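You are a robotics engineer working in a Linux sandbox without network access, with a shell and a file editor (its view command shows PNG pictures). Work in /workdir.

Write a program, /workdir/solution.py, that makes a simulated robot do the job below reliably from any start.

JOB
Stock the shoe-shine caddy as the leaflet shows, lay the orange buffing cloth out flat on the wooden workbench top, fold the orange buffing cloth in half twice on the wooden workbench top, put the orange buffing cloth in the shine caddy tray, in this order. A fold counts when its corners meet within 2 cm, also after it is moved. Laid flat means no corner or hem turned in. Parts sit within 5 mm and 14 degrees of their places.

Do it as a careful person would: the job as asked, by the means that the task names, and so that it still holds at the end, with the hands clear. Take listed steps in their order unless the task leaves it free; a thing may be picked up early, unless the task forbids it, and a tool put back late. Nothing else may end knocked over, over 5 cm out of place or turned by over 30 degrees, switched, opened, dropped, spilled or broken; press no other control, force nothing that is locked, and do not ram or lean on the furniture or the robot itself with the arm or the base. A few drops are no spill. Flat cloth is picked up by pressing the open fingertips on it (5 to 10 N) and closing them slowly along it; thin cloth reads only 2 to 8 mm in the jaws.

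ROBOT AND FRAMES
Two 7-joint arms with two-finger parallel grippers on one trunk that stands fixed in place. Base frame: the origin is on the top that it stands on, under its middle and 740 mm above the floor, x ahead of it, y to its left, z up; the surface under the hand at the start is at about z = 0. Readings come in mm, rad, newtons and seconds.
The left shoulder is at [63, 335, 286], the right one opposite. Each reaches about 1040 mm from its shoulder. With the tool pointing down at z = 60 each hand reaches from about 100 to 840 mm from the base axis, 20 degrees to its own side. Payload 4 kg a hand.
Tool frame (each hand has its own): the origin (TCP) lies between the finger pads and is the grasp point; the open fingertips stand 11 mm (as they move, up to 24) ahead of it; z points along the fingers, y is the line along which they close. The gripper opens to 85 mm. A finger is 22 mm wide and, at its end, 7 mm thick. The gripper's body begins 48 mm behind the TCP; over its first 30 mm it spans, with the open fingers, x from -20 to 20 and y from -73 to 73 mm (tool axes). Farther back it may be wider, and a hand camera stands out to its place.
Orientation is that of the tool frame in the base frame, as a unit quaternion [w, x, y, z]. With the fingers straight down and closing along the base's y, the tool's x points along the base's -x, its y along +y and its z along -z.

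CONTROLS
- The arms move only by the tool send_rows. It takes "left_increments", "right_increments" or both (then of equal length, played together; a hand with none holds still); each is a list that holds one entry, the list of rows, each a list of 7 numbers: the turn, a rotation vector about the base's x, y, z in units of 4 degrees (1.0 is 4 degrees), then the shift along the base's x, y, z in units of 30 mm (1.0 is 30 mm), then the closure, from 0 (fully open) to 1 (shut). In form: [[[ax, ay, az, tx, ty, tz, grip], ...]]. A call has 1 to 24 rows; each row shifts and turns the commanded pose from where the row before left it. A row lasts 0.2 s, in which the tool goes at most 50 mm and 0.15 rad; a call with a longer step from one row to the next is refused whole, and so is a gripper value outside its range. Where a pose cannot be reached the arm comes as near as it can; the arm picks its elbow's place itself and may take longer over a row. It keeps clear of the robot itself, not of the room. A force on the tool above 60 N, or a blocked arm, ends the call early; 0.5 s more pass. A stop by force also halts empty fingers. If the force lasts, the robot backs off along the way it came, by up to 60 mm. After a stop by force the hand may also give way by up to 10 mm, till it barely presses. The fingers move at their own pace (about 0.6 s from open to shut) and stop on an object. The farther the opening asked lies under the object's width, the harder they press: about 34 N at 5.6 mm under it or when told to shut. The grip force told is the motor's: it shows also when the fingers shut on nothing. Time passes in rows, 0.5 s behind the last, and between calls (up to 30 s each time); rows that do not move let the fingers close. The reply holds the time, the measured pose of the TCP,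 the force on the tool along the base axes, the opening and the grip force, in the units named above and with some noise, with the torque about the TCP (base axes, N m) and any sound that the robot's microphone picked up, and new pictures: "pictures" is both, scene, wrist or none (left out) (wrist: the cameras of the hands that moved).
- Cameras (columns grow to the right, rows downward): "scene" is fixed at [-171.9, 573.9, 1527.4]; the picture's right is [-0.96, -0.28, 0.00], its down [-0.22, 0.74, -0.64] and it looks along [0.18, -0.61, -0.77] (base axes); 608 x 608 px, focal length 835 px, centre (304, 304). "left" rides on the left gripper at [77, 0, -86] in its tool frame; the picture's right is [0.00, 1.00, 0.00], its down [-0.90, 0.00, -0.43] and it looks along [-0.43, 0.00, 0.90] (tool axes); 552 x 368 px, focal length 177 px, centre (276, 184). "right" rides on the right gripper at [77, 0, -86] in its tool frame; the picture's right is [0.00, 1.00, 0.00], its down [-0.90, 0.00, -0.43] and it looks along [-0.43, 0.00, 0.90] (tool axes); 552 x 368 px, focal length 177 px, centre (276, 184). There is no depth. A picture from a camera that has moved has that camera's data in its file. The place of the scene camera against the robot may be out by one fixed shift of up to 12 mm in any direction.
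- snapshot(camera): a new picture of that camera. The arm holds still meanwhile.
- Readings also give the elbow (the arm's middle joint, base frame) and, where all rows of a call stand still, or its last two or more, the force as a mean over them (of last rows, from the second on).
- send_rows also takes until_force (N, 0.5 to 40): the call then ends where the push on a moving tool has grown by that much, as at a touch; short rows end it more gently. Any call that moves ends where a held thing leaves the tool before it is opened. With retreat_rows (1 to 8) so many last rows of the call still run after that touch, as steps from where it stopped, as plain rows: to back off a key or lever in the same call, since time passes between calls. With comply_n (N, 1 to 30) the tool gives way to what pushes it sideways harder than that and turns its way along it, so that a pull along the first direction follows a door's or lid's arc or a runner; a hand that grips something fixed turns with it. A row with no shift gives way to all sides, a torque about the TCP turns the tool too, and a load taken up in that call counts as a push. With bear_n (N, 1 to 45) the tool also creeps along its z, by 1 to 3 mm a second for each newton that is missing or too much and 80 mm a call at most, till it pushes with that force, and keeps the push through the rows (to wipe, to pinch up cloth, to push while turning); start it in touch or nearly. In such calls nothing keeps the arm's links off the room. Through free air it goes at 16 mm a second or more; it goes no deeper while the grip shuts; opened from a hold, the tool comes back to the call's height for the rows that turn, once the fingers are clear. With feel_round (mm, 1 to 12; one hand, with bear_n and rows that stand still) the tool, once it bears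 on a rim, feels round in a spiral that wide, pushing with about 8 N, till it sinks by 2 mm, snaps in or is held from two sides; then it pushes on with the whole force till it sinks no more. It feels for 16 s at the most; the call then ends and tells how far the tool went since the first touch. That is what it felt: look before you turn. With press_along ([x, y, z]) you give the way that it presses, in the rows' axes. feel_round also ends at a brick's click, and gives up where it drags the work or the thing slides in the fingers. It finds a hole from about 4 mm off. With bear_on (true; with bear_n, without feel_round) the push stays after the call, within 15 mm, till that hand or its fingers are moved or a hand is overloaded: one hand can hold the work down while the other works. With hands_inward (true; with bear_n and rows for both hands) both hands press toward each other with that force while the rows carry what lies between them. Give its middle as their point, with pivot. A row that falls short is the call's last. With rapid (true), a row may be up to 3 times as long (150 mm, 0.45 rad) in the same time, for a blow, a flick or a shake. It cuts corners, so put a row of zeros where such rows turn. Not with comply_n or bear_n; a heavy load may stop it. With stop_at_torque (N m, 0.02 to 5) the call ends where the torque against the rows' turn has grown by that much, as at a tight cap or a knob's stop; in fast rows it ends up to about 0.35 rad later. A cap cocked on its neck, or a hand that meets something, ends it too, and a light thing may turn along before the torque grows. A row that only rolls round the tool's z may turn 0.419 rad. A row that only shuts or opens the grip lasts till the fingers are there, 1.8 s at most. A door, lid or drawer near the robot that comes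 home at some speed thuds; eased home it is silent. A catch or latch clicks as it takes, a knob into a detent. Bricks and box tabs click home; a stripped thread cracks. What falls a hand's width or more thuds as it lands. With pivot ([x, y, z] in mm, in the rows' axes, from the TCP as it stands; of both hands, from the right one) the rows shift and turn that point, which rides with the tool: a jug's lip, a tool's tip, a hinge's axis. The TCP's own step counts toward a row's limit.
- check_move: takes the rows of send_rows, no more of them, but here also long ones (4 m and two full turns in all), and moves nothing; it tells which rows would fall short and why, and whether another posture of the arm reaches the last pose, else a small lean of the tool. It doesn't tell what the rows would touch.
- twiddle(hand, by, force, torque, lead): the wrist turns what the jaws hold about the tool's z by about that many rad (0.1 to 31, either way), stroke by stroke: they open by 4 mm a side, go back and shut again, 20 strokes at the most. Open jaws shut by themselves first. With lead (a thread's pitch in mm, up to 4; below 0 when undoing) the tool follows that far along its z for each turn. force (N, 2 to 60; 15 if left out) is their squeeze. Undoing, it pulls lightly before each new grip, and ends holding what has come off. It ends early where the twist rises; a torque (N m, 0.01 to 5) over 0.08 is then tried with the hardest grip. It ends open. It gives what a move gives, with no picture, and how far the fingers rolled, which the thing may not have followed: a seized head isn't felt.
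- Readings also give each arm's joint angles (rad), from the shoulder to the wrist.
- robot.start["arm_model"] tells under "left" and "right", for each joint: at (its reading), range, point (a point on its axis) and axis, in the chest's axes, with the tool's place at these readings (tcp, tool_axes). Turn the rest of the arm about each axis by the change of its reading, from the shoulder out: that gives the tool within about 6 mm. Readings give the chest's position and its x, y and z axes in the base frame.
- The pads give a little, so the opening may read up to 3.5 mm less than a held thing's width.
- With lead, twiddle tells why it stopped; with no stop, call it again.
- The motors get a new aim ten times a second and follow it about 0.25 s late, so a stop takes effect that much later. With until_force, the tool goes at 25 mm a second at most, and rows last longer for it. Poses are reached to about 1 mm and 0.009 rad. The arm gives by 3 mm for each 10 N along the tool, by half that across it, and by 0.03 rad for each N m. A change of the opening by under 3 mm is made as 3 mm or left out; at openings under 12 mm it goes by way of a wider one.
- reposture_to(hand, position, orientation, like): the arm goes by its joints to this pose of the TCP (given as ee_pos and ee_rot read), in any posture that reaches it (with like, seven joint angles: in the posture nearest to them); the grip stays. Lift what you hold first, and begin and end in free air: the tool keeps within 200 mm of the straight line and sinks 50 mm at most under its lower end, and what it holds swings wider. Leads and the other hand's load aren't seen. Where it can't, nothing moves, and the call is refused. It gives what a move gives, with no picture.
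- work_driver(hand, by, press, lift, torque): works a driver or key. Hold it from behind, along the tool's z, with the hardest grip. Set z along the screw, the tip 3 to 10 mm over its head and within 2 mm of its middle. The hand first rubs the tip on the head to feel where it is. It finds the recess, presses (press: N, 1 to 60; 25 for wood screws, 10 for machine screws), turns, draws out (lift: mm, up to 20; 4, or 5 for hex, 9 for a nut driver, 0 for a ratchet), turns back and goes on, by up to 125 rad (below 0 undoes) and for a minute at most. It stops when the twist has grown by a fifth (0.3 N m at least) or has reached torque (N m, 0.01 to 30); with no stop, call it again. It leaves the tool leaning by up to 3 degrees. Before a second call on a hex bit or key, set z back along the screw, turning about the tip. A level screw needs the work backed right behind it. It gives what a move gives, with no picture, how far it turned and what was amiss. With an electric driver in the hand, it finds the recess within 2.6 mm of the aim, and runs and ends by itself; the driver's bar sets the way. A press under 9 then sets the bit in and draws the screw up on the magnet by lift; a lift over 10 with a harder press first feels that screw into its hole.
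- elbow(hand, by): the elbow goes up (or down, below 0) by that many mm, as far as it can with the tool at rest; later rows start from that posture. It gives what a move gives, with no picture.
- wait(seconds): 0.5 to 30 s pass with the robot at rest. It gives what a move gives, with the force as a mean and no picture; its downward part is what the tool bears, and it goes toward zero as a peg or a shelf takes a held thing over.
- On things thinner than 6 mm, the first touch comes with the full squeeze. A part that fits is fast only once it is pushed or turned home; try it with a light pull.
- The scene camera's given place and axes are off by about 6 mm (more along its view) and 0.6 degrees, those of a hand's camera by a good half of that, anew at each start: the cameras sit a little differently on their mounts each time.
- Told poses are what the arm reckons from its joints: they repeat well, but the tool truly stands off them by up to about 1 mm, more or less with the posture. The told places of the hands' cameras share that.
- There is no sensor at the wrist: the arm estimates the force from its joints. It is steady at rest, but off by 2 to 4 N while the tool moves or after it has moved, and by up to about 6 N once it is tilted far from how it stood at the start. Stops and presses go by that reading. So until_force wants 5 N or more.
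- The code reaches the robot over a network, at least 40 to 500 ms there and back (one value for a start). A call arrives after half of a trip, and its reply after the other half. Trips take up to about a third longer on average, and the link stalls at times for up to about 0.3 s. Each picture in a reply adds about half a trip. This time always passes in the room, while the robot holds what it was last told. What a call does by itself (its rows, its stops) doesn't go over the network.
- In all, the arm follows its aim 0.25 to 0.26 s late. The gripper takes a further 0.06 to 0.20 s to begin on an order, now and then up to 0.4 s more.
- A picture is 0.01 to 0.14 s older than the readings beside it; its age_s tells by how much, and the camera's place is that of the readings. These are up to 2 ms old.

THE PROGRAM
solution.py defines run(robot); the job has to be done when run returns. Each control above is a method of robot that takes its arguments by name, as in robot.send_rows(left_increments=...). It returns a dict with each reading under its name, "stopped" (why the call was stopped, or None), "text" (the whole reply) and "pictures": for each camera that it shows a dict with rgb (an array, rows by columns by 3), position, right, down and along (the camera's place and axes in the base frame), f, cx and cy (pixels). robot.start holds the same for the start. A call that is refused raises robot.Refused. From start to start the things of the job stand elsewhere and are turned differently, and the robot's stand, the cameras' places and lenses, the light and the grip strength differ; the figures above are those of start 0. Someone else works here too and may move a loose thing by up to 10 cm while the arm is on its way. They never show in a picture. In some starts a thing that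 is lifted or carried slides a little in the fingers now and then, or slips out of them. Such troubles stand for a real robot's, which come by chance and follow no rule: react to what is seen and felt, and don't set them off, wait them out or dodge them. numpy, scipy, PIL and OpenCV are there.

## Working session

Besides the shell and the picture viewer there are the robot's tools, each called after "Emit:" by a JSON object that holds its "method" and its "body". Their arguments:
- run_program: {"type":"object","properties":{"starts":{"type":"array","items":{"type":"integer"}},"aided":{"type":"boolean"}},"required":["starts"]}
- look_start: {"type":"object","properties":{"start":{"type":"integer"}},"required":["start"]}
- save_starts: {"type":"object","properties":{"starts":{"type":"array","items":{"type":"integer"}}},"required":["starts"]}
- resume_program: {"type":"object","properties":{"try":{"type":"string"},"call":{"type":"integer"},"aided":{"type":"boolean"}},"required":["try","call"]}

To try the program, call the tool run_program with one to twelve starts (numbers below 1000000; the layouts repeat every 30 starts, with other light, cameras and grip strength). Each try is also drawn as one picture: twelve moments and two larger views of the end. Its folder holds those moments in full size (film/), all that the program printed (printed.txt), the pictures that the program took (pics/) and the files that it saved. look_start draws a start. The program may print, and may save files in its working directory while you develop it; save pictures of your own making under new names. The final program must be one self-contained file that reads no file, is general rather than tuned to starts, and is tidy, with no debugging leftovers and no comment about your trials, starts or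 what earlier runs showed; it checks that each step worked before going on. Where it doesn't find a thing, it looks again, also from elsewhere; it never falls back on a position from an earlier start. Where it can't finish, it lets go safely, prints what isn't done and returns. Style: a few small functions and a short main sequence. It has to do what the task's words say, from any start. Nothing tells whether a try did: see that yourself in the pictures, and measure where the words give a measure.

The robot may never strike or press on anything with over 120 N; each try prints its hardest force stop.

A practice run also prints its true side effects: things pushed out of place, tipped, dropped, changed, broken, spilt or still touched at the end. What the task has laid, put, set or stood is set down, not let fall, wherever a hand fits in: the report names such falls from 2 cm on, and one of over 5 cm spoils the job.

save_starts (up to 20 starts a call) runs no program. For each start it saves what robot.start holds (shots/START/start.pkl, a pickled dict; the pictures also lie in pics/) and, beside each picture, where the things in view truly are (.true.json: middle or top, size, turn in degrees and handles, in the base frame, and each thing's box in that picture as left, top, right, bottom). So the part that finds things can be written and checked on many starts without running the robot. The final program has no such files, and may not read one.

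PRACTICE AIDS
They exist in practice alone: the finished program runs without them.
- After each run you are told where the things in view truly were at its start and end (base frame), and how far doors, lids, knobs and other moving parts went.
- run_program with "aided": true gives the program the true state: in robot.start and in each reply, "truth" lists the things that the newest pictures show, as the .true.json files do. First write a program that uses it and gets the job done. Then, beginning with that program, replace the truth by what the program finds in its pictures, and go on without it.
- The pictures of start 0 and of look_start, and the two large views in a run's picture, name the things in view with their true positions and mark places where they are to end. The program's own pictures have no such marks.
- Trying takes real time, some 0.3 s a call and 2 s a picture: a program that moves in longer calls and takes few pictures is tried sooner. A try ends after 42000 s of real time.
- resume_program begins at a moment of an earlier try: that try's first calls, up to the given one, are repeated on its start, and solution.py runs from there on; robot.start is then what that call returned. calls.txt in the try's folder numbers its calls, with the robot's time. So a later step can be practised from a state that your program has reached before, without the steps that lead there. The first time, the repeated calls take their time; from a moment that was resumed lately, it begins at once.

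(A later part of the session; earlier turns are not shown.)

View /workdir/view/a.jpg

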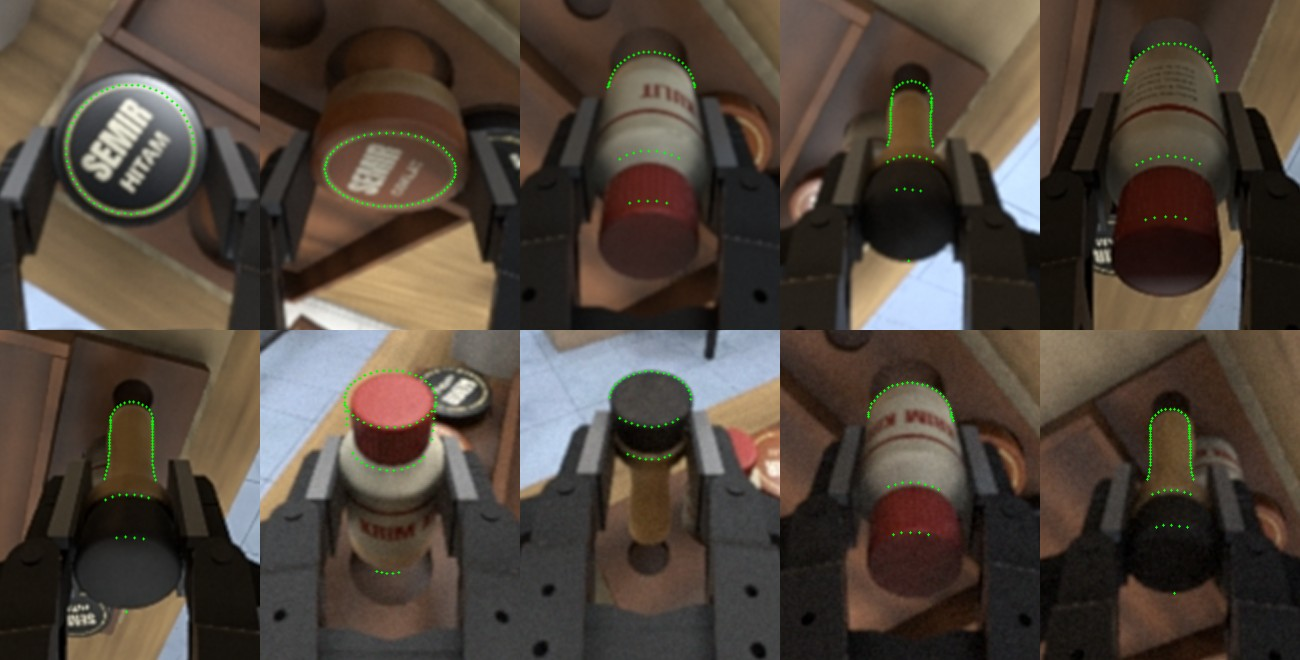

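```bash
cd /workdir; ls dev; wc -l dev/p*.py dev/x_*.py; cat dev/mk.sh dev/mks.sh dev/mkc.sh
```

```text
base.py
e1.py
e2.py
e3.py
e4.py
e5.py
e6.py
e7.py
e8.py
e9.py
ex.sh
free.py
kin.py
last.sh
maps.py
mk.sh
mkc.sh
mks.sh
mock.py
mont.py
montage.py
mounts.pkl
old_p5.py
old_p5b.py
p0_head.py
p1_view.py
p2_arm.py
p3_find.py
p4_stock.py
p5_cloth.py
rect.py
res.sh
s1.py
t_cal.py
t_col.py
t_find.py
t_held.py
t_leaf.py
t_m.py
t_m2.py
t_mask.py
t_mast.py
t_mock.py
t_plan.py
t_plan2.py
t_post.py
t_prof.py
t_rec.py
t_stock.py
tops.py
x_flat.py
x_fold.py
x_pin.py
x_res.py
x_run.py
x_s0.py
x_spy.py
x_stock.py
x_truth.py
    17 dev/p0_head.py
   177 dev/p1_view.py
   235 dev/p2_arm.py
   314 dev/p3_find.py
   197 dev/p4_stock.py
   467 dev/p5_cloth.py
    56 dev/x_flat.py
   156 dev/x_fold.py
    21 dev/x_pin.py
    10 dev/x_res.py
    39 dev/x_run.py
     2 dev/x_s0.py
    43 dev/x_spy.py
    12 dev/x_stock.py
    65 dev/x_truth.py
  1811 total
#!/bin/bash
cd /workdir/dev; F=""; for f in "$@"; do F="$F $f.py"; done; cat $F > ../solution.py; python3 -m py_compile ../solution.py; date
#!/bin/bash
cd /workdir/dev; ./mk.sh p0_head p1_view p2_arm p3_find p4_stock x_spy x_stock
#!/bin/bash
cd /workdir/dev; ./mk.sh p0_head p1_view p2_arm p5_cloth x_truth x_run
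```

```bash
cd /workdir; cat dev/p0_head.py dev/p1_view.py dev/p2_arm.py
```

```text
"""Stocks the shoe-shine caddy, then lays the buffing cloth flat, folds it twice and puts it in the tray.

Lengths are in mm and angles in rad, in the robot's base frame unless a name says otherwise.
"""
from itertools import combinations, product

import cv2
import numpy as np
from scipy import ndimage
from scipy.spatial.transform import Rotation

UP = np.array([0.0, 0.0, 1.0])
EDGE_STRENGTH = 0.5
OPEN = 85.0
UPPER_ARM, FOREARM, HAND = 421.0, 314.0, 310.0


# ---------------------------------------------------------------- geometry and pictures

def unit(v):
    v = np.asarray(v, float)
    return v / np.maximum(np.linalg.norm(v, axis=-1, keepdims=True), 1e-9)


def dot(a, b):
    return (a * b).sum(-1)


def arccos(value):
    return np.arccos(np.clip(value, -1, 1))


def wrapped(angle):
    return (angle + np.pi) % (2 * np.pi) - np.pi


def times(lengths, vectors):
    return np.asarray(lengths, float)[..., None] * vectors


def turn(rotvec):
    shape = np.shape(rotvec)
    return Rotation.from_rotvec(np.reshape(rotvec, (-1, 3))).as_matrix().reshape(shape + (3,))


def between(a, b):
    """The turn from axes a to axes b, as a rotation vector."""
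    return Rotation.from_matrix(b @ a.T).as_rotvec()


def heading(angle):
    return np.stack([np.cos(angle), np.sin(angle), np.zeros(np.shape(angle))], -1)


def bearing(v):
    return np.arctan2(v[..., 1], v[..., 0])


def at_height(point, z):
    return np.array([point[0], point[1], z], float)


class Frame:
    """A place on the bench: an origin and a turn about the vertical."""

    def __init__(self, x, y, yaw):
        self.origin, self.yaw, self.axes = np.array([x, y, 0.0]), yaw, turn(UP * yaw)

    def world(self, local):
        return np.asarray(local, float) @ self.axes.T + self.origin

    def local(self, world):
        return (np.asarray(world, float) - self.origin) @ self.axes


class View:
    """A hand camera's picture. The mount is the camera's shift and turn against its told place."""

    def __init__(self, picture, pos, rot, gap, mount):
        self.picture, self.pos, self.rot, self.gap, self.f = picture, pos, rot, gap, picture['f']
        self.middle = np.array([picture['cx'], picture['cy']]) - 0.5
        self.remount(mount)
        self.tones, self.edges = tones(picture['rgb']), edge_image(picture['rgb'])
        self.lines = cv2.GaussianBlur(cv2.morphologyEx(self.edges[..., 1], cv2.MORPH_TOPHAT, np.ones((7, 7))), (0, 0), 0.5)
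        self.free = np.zeros(self.tones.shape[:2], np.float32)
        self.free[3:int(self.project(pos + rot @ [23, 0, -48])[1]), 3:-3] = 1
        finger = [(x * half, gap / 2 + y, z) for x in (-1, 1) for half, ys, z in
                  ((12, (-1, 9), tip_ahead(gap) + 1), (14, (-2, 18), tip_ahead(gap) - 36), (20, (-15, 40), -50)) for y in ys]
        for side in (-1, 1):
            corners = self.project(pos + np.multiply(finger, [1, side, 1]) @ rot.T)
            cv2.fillConvexPoly(self.free, cv2.convexHull(corners.round().astype(np.int32)), 0)

    def remount(self, mount):
        told = np.array([self.picture[name] for name in ('right', 'down', 'along')], float)
        self.axes, self.eye = turn(mount[3:]) @ told, self.picture['position'] + mount[:3] @ told

    def project(self, points):
        d = (np.asarray(points, float) - self.eye) @ self.axes.T
        return self.middle + self.f * d[..., :2] / np.maximum(d[..., 2:], 1.0)

    def at(self, image, points):
        return sample(image, self.project(points))

    def sees(self, points):
        return self.at(self.free, points) > 0.9

    def drawn(self, edges, shown=True):
        """The pixels of edge points and of their neighbours along the edge, and which of them can be seen."""
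        return self.project(np.stack([edges[:, 0], edges[:, 0] + edges[:, 1]], 1)), self.sees(edges[:, 0]) & shown


def sample(image, pixels):
    """The image's values at the pixels (any array of column, row pairs); zero outside it."""
    flat = np.asarray(pixels, np.float32).reshape(-1, 2)
    padded = np.resize(flat, (len(flat) // 1024 + 1, 1024, 2))
    values = cv2.remap(image, padded, None, cv2.INTER_LINEAR)
    return values.reshape(-1, *image.shape[2:])[:len(flat)].reshape(pixels.shape[:-1] + image.shape[2:])


def line(a, b, count):
    """Points along a straight edge, each with its direction."""
    a, b = np.array(a, float), np.array(b, float)
    share = (np.arange(count)[:, None] + 0.5) / count
    return np.stack([a + share * (b - a), np.tile(unit(b - a), (count, 1))], 1)


def circle(centre, radius, count):
    """Points round a level circle, each with its direction."""
    angle = np.arange(count) * 2 * np.pi / count
    out = np.stack([np.cos(angle), np.sin(angle), 0 * angle], 1)
    return np.stack([centre + radius * out, np.cross(UP, out)], 1)


def placed(edges, axes, origin):
    moved = edges @ axes.T
    moved[:, 0] += origin
    return moved


def nearest_edges(image, pixels, normals, reach):
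    """How far along each normal the clearest edge lies (in a grey image: the clearest line), and how strong it is."""
    steps = np.arange(-reach - 1, reach + 1.01, 0.5)
    along = normals[:, ::-1] * [1, -1]
    lines = pixels[:, None] + steps[:, None] * normals[:, None]
    profile = sum(sample(image, lines + side * along[:, None]) for side in (-1, 0, 1)) / 3
    slope = profile[:, 1:-1] if image.ndim == 2 else np.linalg.norm(profile[:, 2:] - profile[:, :-2], axis=-1)
    peak = (slope[:, 1:-1] >= slope[:, :-2]) & (slope[:, 1:-1] >= slope[:, 2:])
    merit = slope[:, 1:-1] * peak * np.exp(-0.7 * (steps[2:-2] / reach) ** 2)
    rows, best = np.arange(len(pixels)), merit.argmax(1) + 1
    before, top, after = slope[rows, best - 1], slope[rows, best], slope[rows, best + 1]
    shift = np.clip(0.25 * (before - after) / np.minimum(before - 2 * top + after, -1e-6), -0.5, 0.5)
    return steps[best + 1] + shift, top * (merit.max(1) > 0)


def fit_edges(outline, guess, spread, images, reaches):
    """Moves a model till its outline lies on the edges in the images.

    outline(x) gives the model as drawn in each image. Returns x and the share of the outline that is borne out.
    """
    guess, spread = np.array(guess, float), np.array(spread, float)
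    x = guess.copy()
    for reach in reaches:
        drawn = outline(x)
        normals = [unit(ends[:, 1] - ends[:, 0])[:, ::-1] * [1, -1] for ends, _ in drawn]
        found = [nearest_edges(image, ends[:, 0], normal, reach)
                 for image, (ends, _), normal in zip(images, drawn, normals)]
        offset, strength = np.concatenate(found, axis=1)
        seen, normals = np.concatenate([seen for _, seen in drawn]), np.concatenate(normals)

        def across(state):
            return (np.concatenate([ends[:, 0] for ends, _ in outline(state)]) * normals).sum(1)

        now = across(x)
        slopes = np.stack([(across(x + 0.01 * step) - now) / 0.01 for step in np.diag(spread)], 1)
        trust, step = seen * np.clip(strength / EDGE_STRENGTH, 0, 1) ** 2, np.zeros(len(x))
        for _ in range(5):
            weight = trust / (1 + ((offset - slopes @ step) / (0.25 * reach)) ** 2)
            step = np.linalg.solve(slopes.T @ (slopes * weight[:, None]) + 4 * np.eye(len(x)),
                                   slopes.T @ (weight * offset) - 4 * (x - guess) / spread)
        x = x + step * spread
    agreed = trust * np.exp(-(offset - slopes @ step) ** 2)
    return x, agreed.sum() / max(seen.sum(), 1)


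def edge_image(rgb):
    """A smoothed picture in which edges in the shade count nearly as much as those in the light."""
    return cv2.GaussianBlur(np.sqrt(rgb.astype(np.float32) + 10), (0, 0), 0.6)



def tones(rgb):
    """How red, how yellow, how light and how rosy each pixel is."""
    red, green, blue = cv2.split(np.log(cv2.GaussianBlur(rgb.astype(np.float32), (0, 0), 0.6) + 6))
    return np.dstack([red - green, green - blue, red, red - 1.6 * green + 0.6 * blue])


# ---------------------------------------------------------------- arms

HOVER = 310.0
LEANS = np.r_[[0 * UP], 0.22 * heading(np.arange(6) * np.pi / 3), 0.46 * heading((np.arange(8) + 0.5) * np.pi / 4)]


class Unfinished(Exception):
    """A step of the job could not be done."""


def pointing(yaw, pitch=0.0):
    """Tool axes with the fingers down and the camera behind them as seen along yaw.

    A pitch above zero swings the fingers away from the camera's side.
    """
    return turn(times(yaw, UP)) @ turn(times(pitch, [0, -1, 0])) @ np.diag([-1.0, 1.0, -1.0])


def tip_ahead(gap):
    """How far the fingertips stand ahead of the TCP."""
    return 24 - 13 * (gap / OPEN) ** 2.4


def hand_balls(gap):
    """Balls (x, y, z, radius in the tool frame) that fill the hand."""
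    finger = [(x, 3.5, z, 3.7) for x in (-7.5, 7.5) for z in (-3.7, -15)]
    finger += [(0, 7, -33, 12), (0, 13, -50, 15), (0, 11, -73, 20)]
    fingers = [(x, side * (gap / 2 + y), tip_ahead(gap) + z, r) for x, y, z, r in finger for side in (-1, 1)]
    body = [(0, 0, -88, 40), (0, 0, -130, 43), (0, 0, -190, 48), (0, 0, -250, 48), (0, 0, -HAND, 56), (50, 0, -105, 18),
            (86, 0, -102, 26), (52, 26, -165, 27), (52, -26, -165, 27), (-48, 0, -118, 20)]
    return np.array(fingers + body, float)


class Hand:
    """One arm, with its latest readings. Methods that take a pose also take arrays of poses."""

    def __init__(self, robot, side):
        model = robot.start['arm_model'][side]
        self.robot, self.side, self.sense = robot, side, model['axis'][0][2]
        self.shoulder = robot.start['chest position'] + at_height(model['point'][0], 0)
        self.mount = np.zeros(6)
        self.read(robot.start)
        self.opening = OPEN

    def read(self, reply):
        self.pos = np.array(reply[self.side + '_ee_pos'], float)
        self.rot = Rotation.from_quat(np.roll(reply[self.side + '_ee_rot'], -1)).as_matrix()
        self.gap, self.force = reply[self.side + '_finger_gap'], np.array(reply[self.side + '_contact_force'], float)

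    def look(self):
        return View(self.robot.snapshot(camera=self.side)['pictures'][self.side], self.pos, self.rot, self.gap, self.mount)

    def posture(self, pos, rot):
        """The elbow, the joint angles and the room left to the arm's limits, with the elbow at its highest."""
        out = pos - HAND * rot[..., 2] - self.shoulder
        span, azimuth = np.linalg.norm(out, axis=-1), bearing(out)
        shoulder = arccos(out[..., 2] / span) - arccos((UPPER_ARM ** 2 + span ** 2 - FOREARM ** 2) / (2 * UPPER_ARM * span))
        upper = times(np.sin(shoulder), heading(azimuth)) + times(np.cos(shoulder), UP)
        fore, across = unit(out - UPPER_ARM * upper), heading(azimuth + np.pi / 2)
        hinge = np.cross(fore, rot[..., 2])
        swivel = np.arctan2(dot(hinge, np.cross(across, fore)), dot(hinge, across))
        bend, twist = arccos(dot(fore, rot[..., 2])), np.arctan2(dot(hinge, rot[..., 0]), -dot(hinge, rot[..., 1]))
        inward, sideways = bend * np.cos(swivel), bend * np.sin(swivel)
        sideways = np.sign(sideways) * np.maximum(abs(sideways) - 0.3, 0)  # the elbow takes up a small sideways bend
        flip = np.where(-inward > abs(sideways), -1, 1)
        roll = np.arctan2(flip * sideways, flip * inward)
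        twist = wrapped(twist + swivel - roll)
        angles = np.minimum(2.04 - bend, 3.05 - abs(twist))
        joints = [azimuth, shoulder, 0 * span, arccos(dot(upper, fore)), roll, flip * bend, twist]
        return self.shoulder + UPPER_ARM * upper, np.stack(joints, -1), np.min([span - 243, 730 - span, 150 * angles], axis=0)

    def balls(self, pos, rot, gap):
        """The centres and the radii of balls that fill the hand and the arm."""
        hand, elbow, wrist = hand_balls(gap), self.posture(pos, rot)[0], pos - HAND * rot[..., 2]
        arm = [wrist + k / 4 * (elbow - wrist) for k in (1, 2, 3, 4)] + [elbow + k / 5 * (self.shoulder - elbow) for k in (1, 2, 3)]
        centres = hand[:, :3] @ np.swapaxes(rot, -1, -2) + pos[..., None, :]
        return np.concatenate([centres, np.stack(arm, -2)], -2), np.r_[hand[:, 3], [56] * len(arm)]

    def room(self, pos, rot, gap, solids):
        """The least room that a pose leaves, to the arm's limits or to the solids."""
        return np.minimum(self.posture(pos, rot)[2], clearance(*self.balls(pos, rot, gap), solids))

    def eased(self, point, rot, solids, ahead=0.0, gap=OPEN):
        """The pose that puts the place so far ahead of the TCP on the point, leant to gain room; and that room."""
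        rots = turn(LEANS) @ rot[..., None, :, :]
        room = self.room(point[..., None, :] - ahead * rots[..., 2], rots, gap, solids)
        best = (np.minimum(room, 25) - 20 * np.linalg.norm(LEANS, axis=1)).argmax(-1)[..., None]
        rot = np.take_along_axis(rots, best[..., None, None], -3)[..., 0, :, :]
        return point - ahead * rot[..., 2], rot, np.take_along_axis(room, best, -1)[..., 0]

    def way(self, start, goal, shares):
        """Poses on the straight way; the turn about the vertical goes the way round that the wrist can follow."""
        ends = []
        for pos, rot in (start, goal):
            lean = unit(np.cross(-UP, rot[:, 2])) * arccos(-rot[2, 2])
            about = np.pi + self.posture(pos, rot)[1][[0, 6]].sum()
            ends.append(np.r_[pos, lean, about + wrapped(bearing(-turn(-lean) @ rot[:, 0]) - about)])
        states = ends[0] + np.outer(shares, ends[1] - ends[0])
        return list(zip(states[:, :3], turn(states[:, 3:6]) @ pointing(states[:, 6])))


def rows_for(paths, openings):
    return {hand.side + '_increments': [[
        [*np.degrees(between(a[1], b[1])) / 4, *(b[0] - a[0]) / 30, float(np.clip(1 - opening / OPEN, 0, 1))]
        for a, b, opening in zip([(hand.pos, hand.rot)] + path, path, openings[hand])]] for hand, path in paths.items()}


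def send(paths, openings, **options):
    """Plays one pose and one opening a row. Returns False if the hands did not get to the end."""
    hands = list(paths)
    for first in range(0, len(paths[hands[0]]), 24):
        part, opening = ({hand: rows[hand][first:first + 24] for hand in hands} for rows in (paths, openings))
        reply = hands[0].robot.send_rows(**rows_for(part, opening), **options)
        for hand in hands:
            hand.read(reply)
            hand.opening = opening[hand][-1]
        if reply['stopped'] or any(np.linalg.norm(hand.pos - part[hand][-1][0]) > 12
                                   or np.linalg.norm(between(hand.rot, part[hand][-1][1])) > 0.09 for hand in hands):
            return False
    return True


def paths_through(goals, step, angle):
    paths = {hand: [(hand.pos, hand.rot)] for hand in goals[0]}
    for goal in goals:
        rows = 1
        for hand, path in paths.items():
            fine = hand.way(path[-1], goal[hand], np.linspace(0, 1, 11))
            rows = max(rows, np.linalg.norm(fine[-1][0] - fine[0][0]) / step,
                       10 * max(np.linalg.norm(between(a[1], b[1])) for a, b in zip(fine, fine[1:])) / angle)
        for hand, path in paths.items():
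            path += hand.way(path[-1], goal[hand], np.linspace(0, 1, int(np.ceil(rows)) + 1)[1:])
    return {hand: path[1:] for hand, path in paths.items()}


def move(*goals, step=42, **options):
    """Takes the hands through the goals, each a dict of hand to pose. Returns whether they got there."""
    paths = paths_through(goals, step, 0.125)
    return send(paths, {hand: [hand.opening] * len(path) for hand, path in paths.items()}, **options)


def can_move(*goals):
    paths = paths_through(goals, 1000, 1.5)
    robot = next(iter(paths)).robot
    try:
        reply = robot.check_move(**rows_for(paths, {hand: [hand.opening] * len(path) for hand, path in paths.items()}))
    except robot.Refused:
        return False
    return 'would fall short' not in reply['text']


def grip(hands, opening, rows=1, **options):
    """Brings the fingers to an opening, with the hands at rest."""
    return send({hand: [(hand.pos, hand.rot)] * rows for hand in hands},
                {hand: np.linspace(hand.opening, opening, rows + 1)[1:] for hand in hands}, **options)


def shift(hands, by, **options):
    return move({hand: (hand.pos + by, hand.rot) for hand in hands}, **options)


def swing(hand, pos, rot):
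    """Goes to a pose high over the bench and takes up the posture with the elbow at its highest."""
    like = hand.posture(pos, rot)[1] * np.where(np.arange(7) % 2, 1, hand.sense)
    try:
        hand.read(hand.robot.reposture_to(hand=hand.side, position=pos.tolist(), like=like.tolist(),
                                          orientation=np.roll(Rotation.from_matrix(rot).as_quat(), 1).tolist()))
    except hand.robot.Refused:
        return move({hand: (pos, rot)})
    return np.linalg.norm(hand.pos - pos) < 6


def stand_by(hand):
    """Takes a hand out of the way, to its own side."""
    side = np.sign(hand.shoulder[1])
    pos = np.array([290, 270 if side > 0 else -480, 390.0])
    if np.linalg.norm(hand.pos - pos) > 20:
        swing(hand, pos, pointing(np.pi + 0.6 * side))


def poses_along(hand, poses):
    """The places and the axes of the tool at short steps along a way."""
    steps = [step for a, b in zip(poses, poses[1:]) for step in hand.way(a, b, np.linspace(0, 1, 13))]
    return tuple(np.array(values) for values in zip(*steps))


def travel(hand, pose, solids, high=False):
    """Takes a hand to a pose, over whatever stands between. By the high way the arm also takes up its best posture."""
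    for up in () if high else (0, 60, 130):
        way = [(at_height(pos, max(hand.pos[2], pose[0][2]) + up), rot) for pos, rot in ((hand.pos, hand.rot), pose)]
        goals = [{hand: step} for step in way + [pose]]
        if hand.room(*poses_along(hand, way), hand.opening, solids).min() > 12 and can_move(*goals):
            return move(*goals)
    over = [hand.eased(at_height(pos, max(pos[2], HOVER)), rot, solids)[:2] for pos, rot in ((hand.pos, hand.rot), pose)]
    return move({hand: over[0]}) and swing(hand, *over[1]) and move({hand: pose})


def look_from(hand, point, yaw, solids, high=False):
    hand.opening = OPEN
    travel(hand, hand.eased(point, pointing(yaw), solids)[:2], solids, high)
    return hand.look()


class Solid:
    """A box, or a cylinder about its own z whose half sizes are (radius, 0, half its length)."""

    def __init__(self, centre, half, axes=np.eye(3)):
        self.centre, self.half, self.axes = np.array(centre, float), np.array(half, float), axes

    def distance(self, points):
        x, y, z = np.abs(np.tensordot(self.axes, points - self.centre, (0, -1)))
        x, y = (np.hypot(x, y), 0 * y - 1e3) if self.half[1] == 0 else (x, y)
        x, y, z = x - self.half[0], y - self.half[1], z - self.half[2]
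        outside = np.sqrt(np.maximum(x, 0) ** 2 + np.maximum(y, 0) ** 2 + np.maximum(z, 0) ** 2)
        return outside + np.minimum(np.maximum(np.maximum(x, y), z), 0)


def clearance(centres, radii, solids):
    return np.min([(solid.distance(centres) - radii).min(-1) for solid in solids], axis=0)


def apart(a, b):
    """The room between two arms, each given by its balls."""
    (centres_a, radii_a), (centres_b, radii_b) = ((centres[..., radii > 10, :], radii[radii > 10]) for centres, radii in (a, b))
    distance = np.linalg.norm(centres_a[..., None, :] - centres_b[..., None, :, :], axis=-1)
    return (distance - radii_a[:, None] - radii_b).min((-1, -2))


def robot_solids(hands):
    """The mast between the arms, and the arms' pedestals."""
    mast = [Solid([0, 0, 48], [50, 0, 48]), Solid([-18, 0, 106], [88, 30, 16]),
            Solid([-106, 0, 500], [20, 0, 410], turn([0, -0.265, 0]))]
    return mast + [Solid(at_height(hand.shoulder, 170), [48, 0, 170]) for hand in hands]
```

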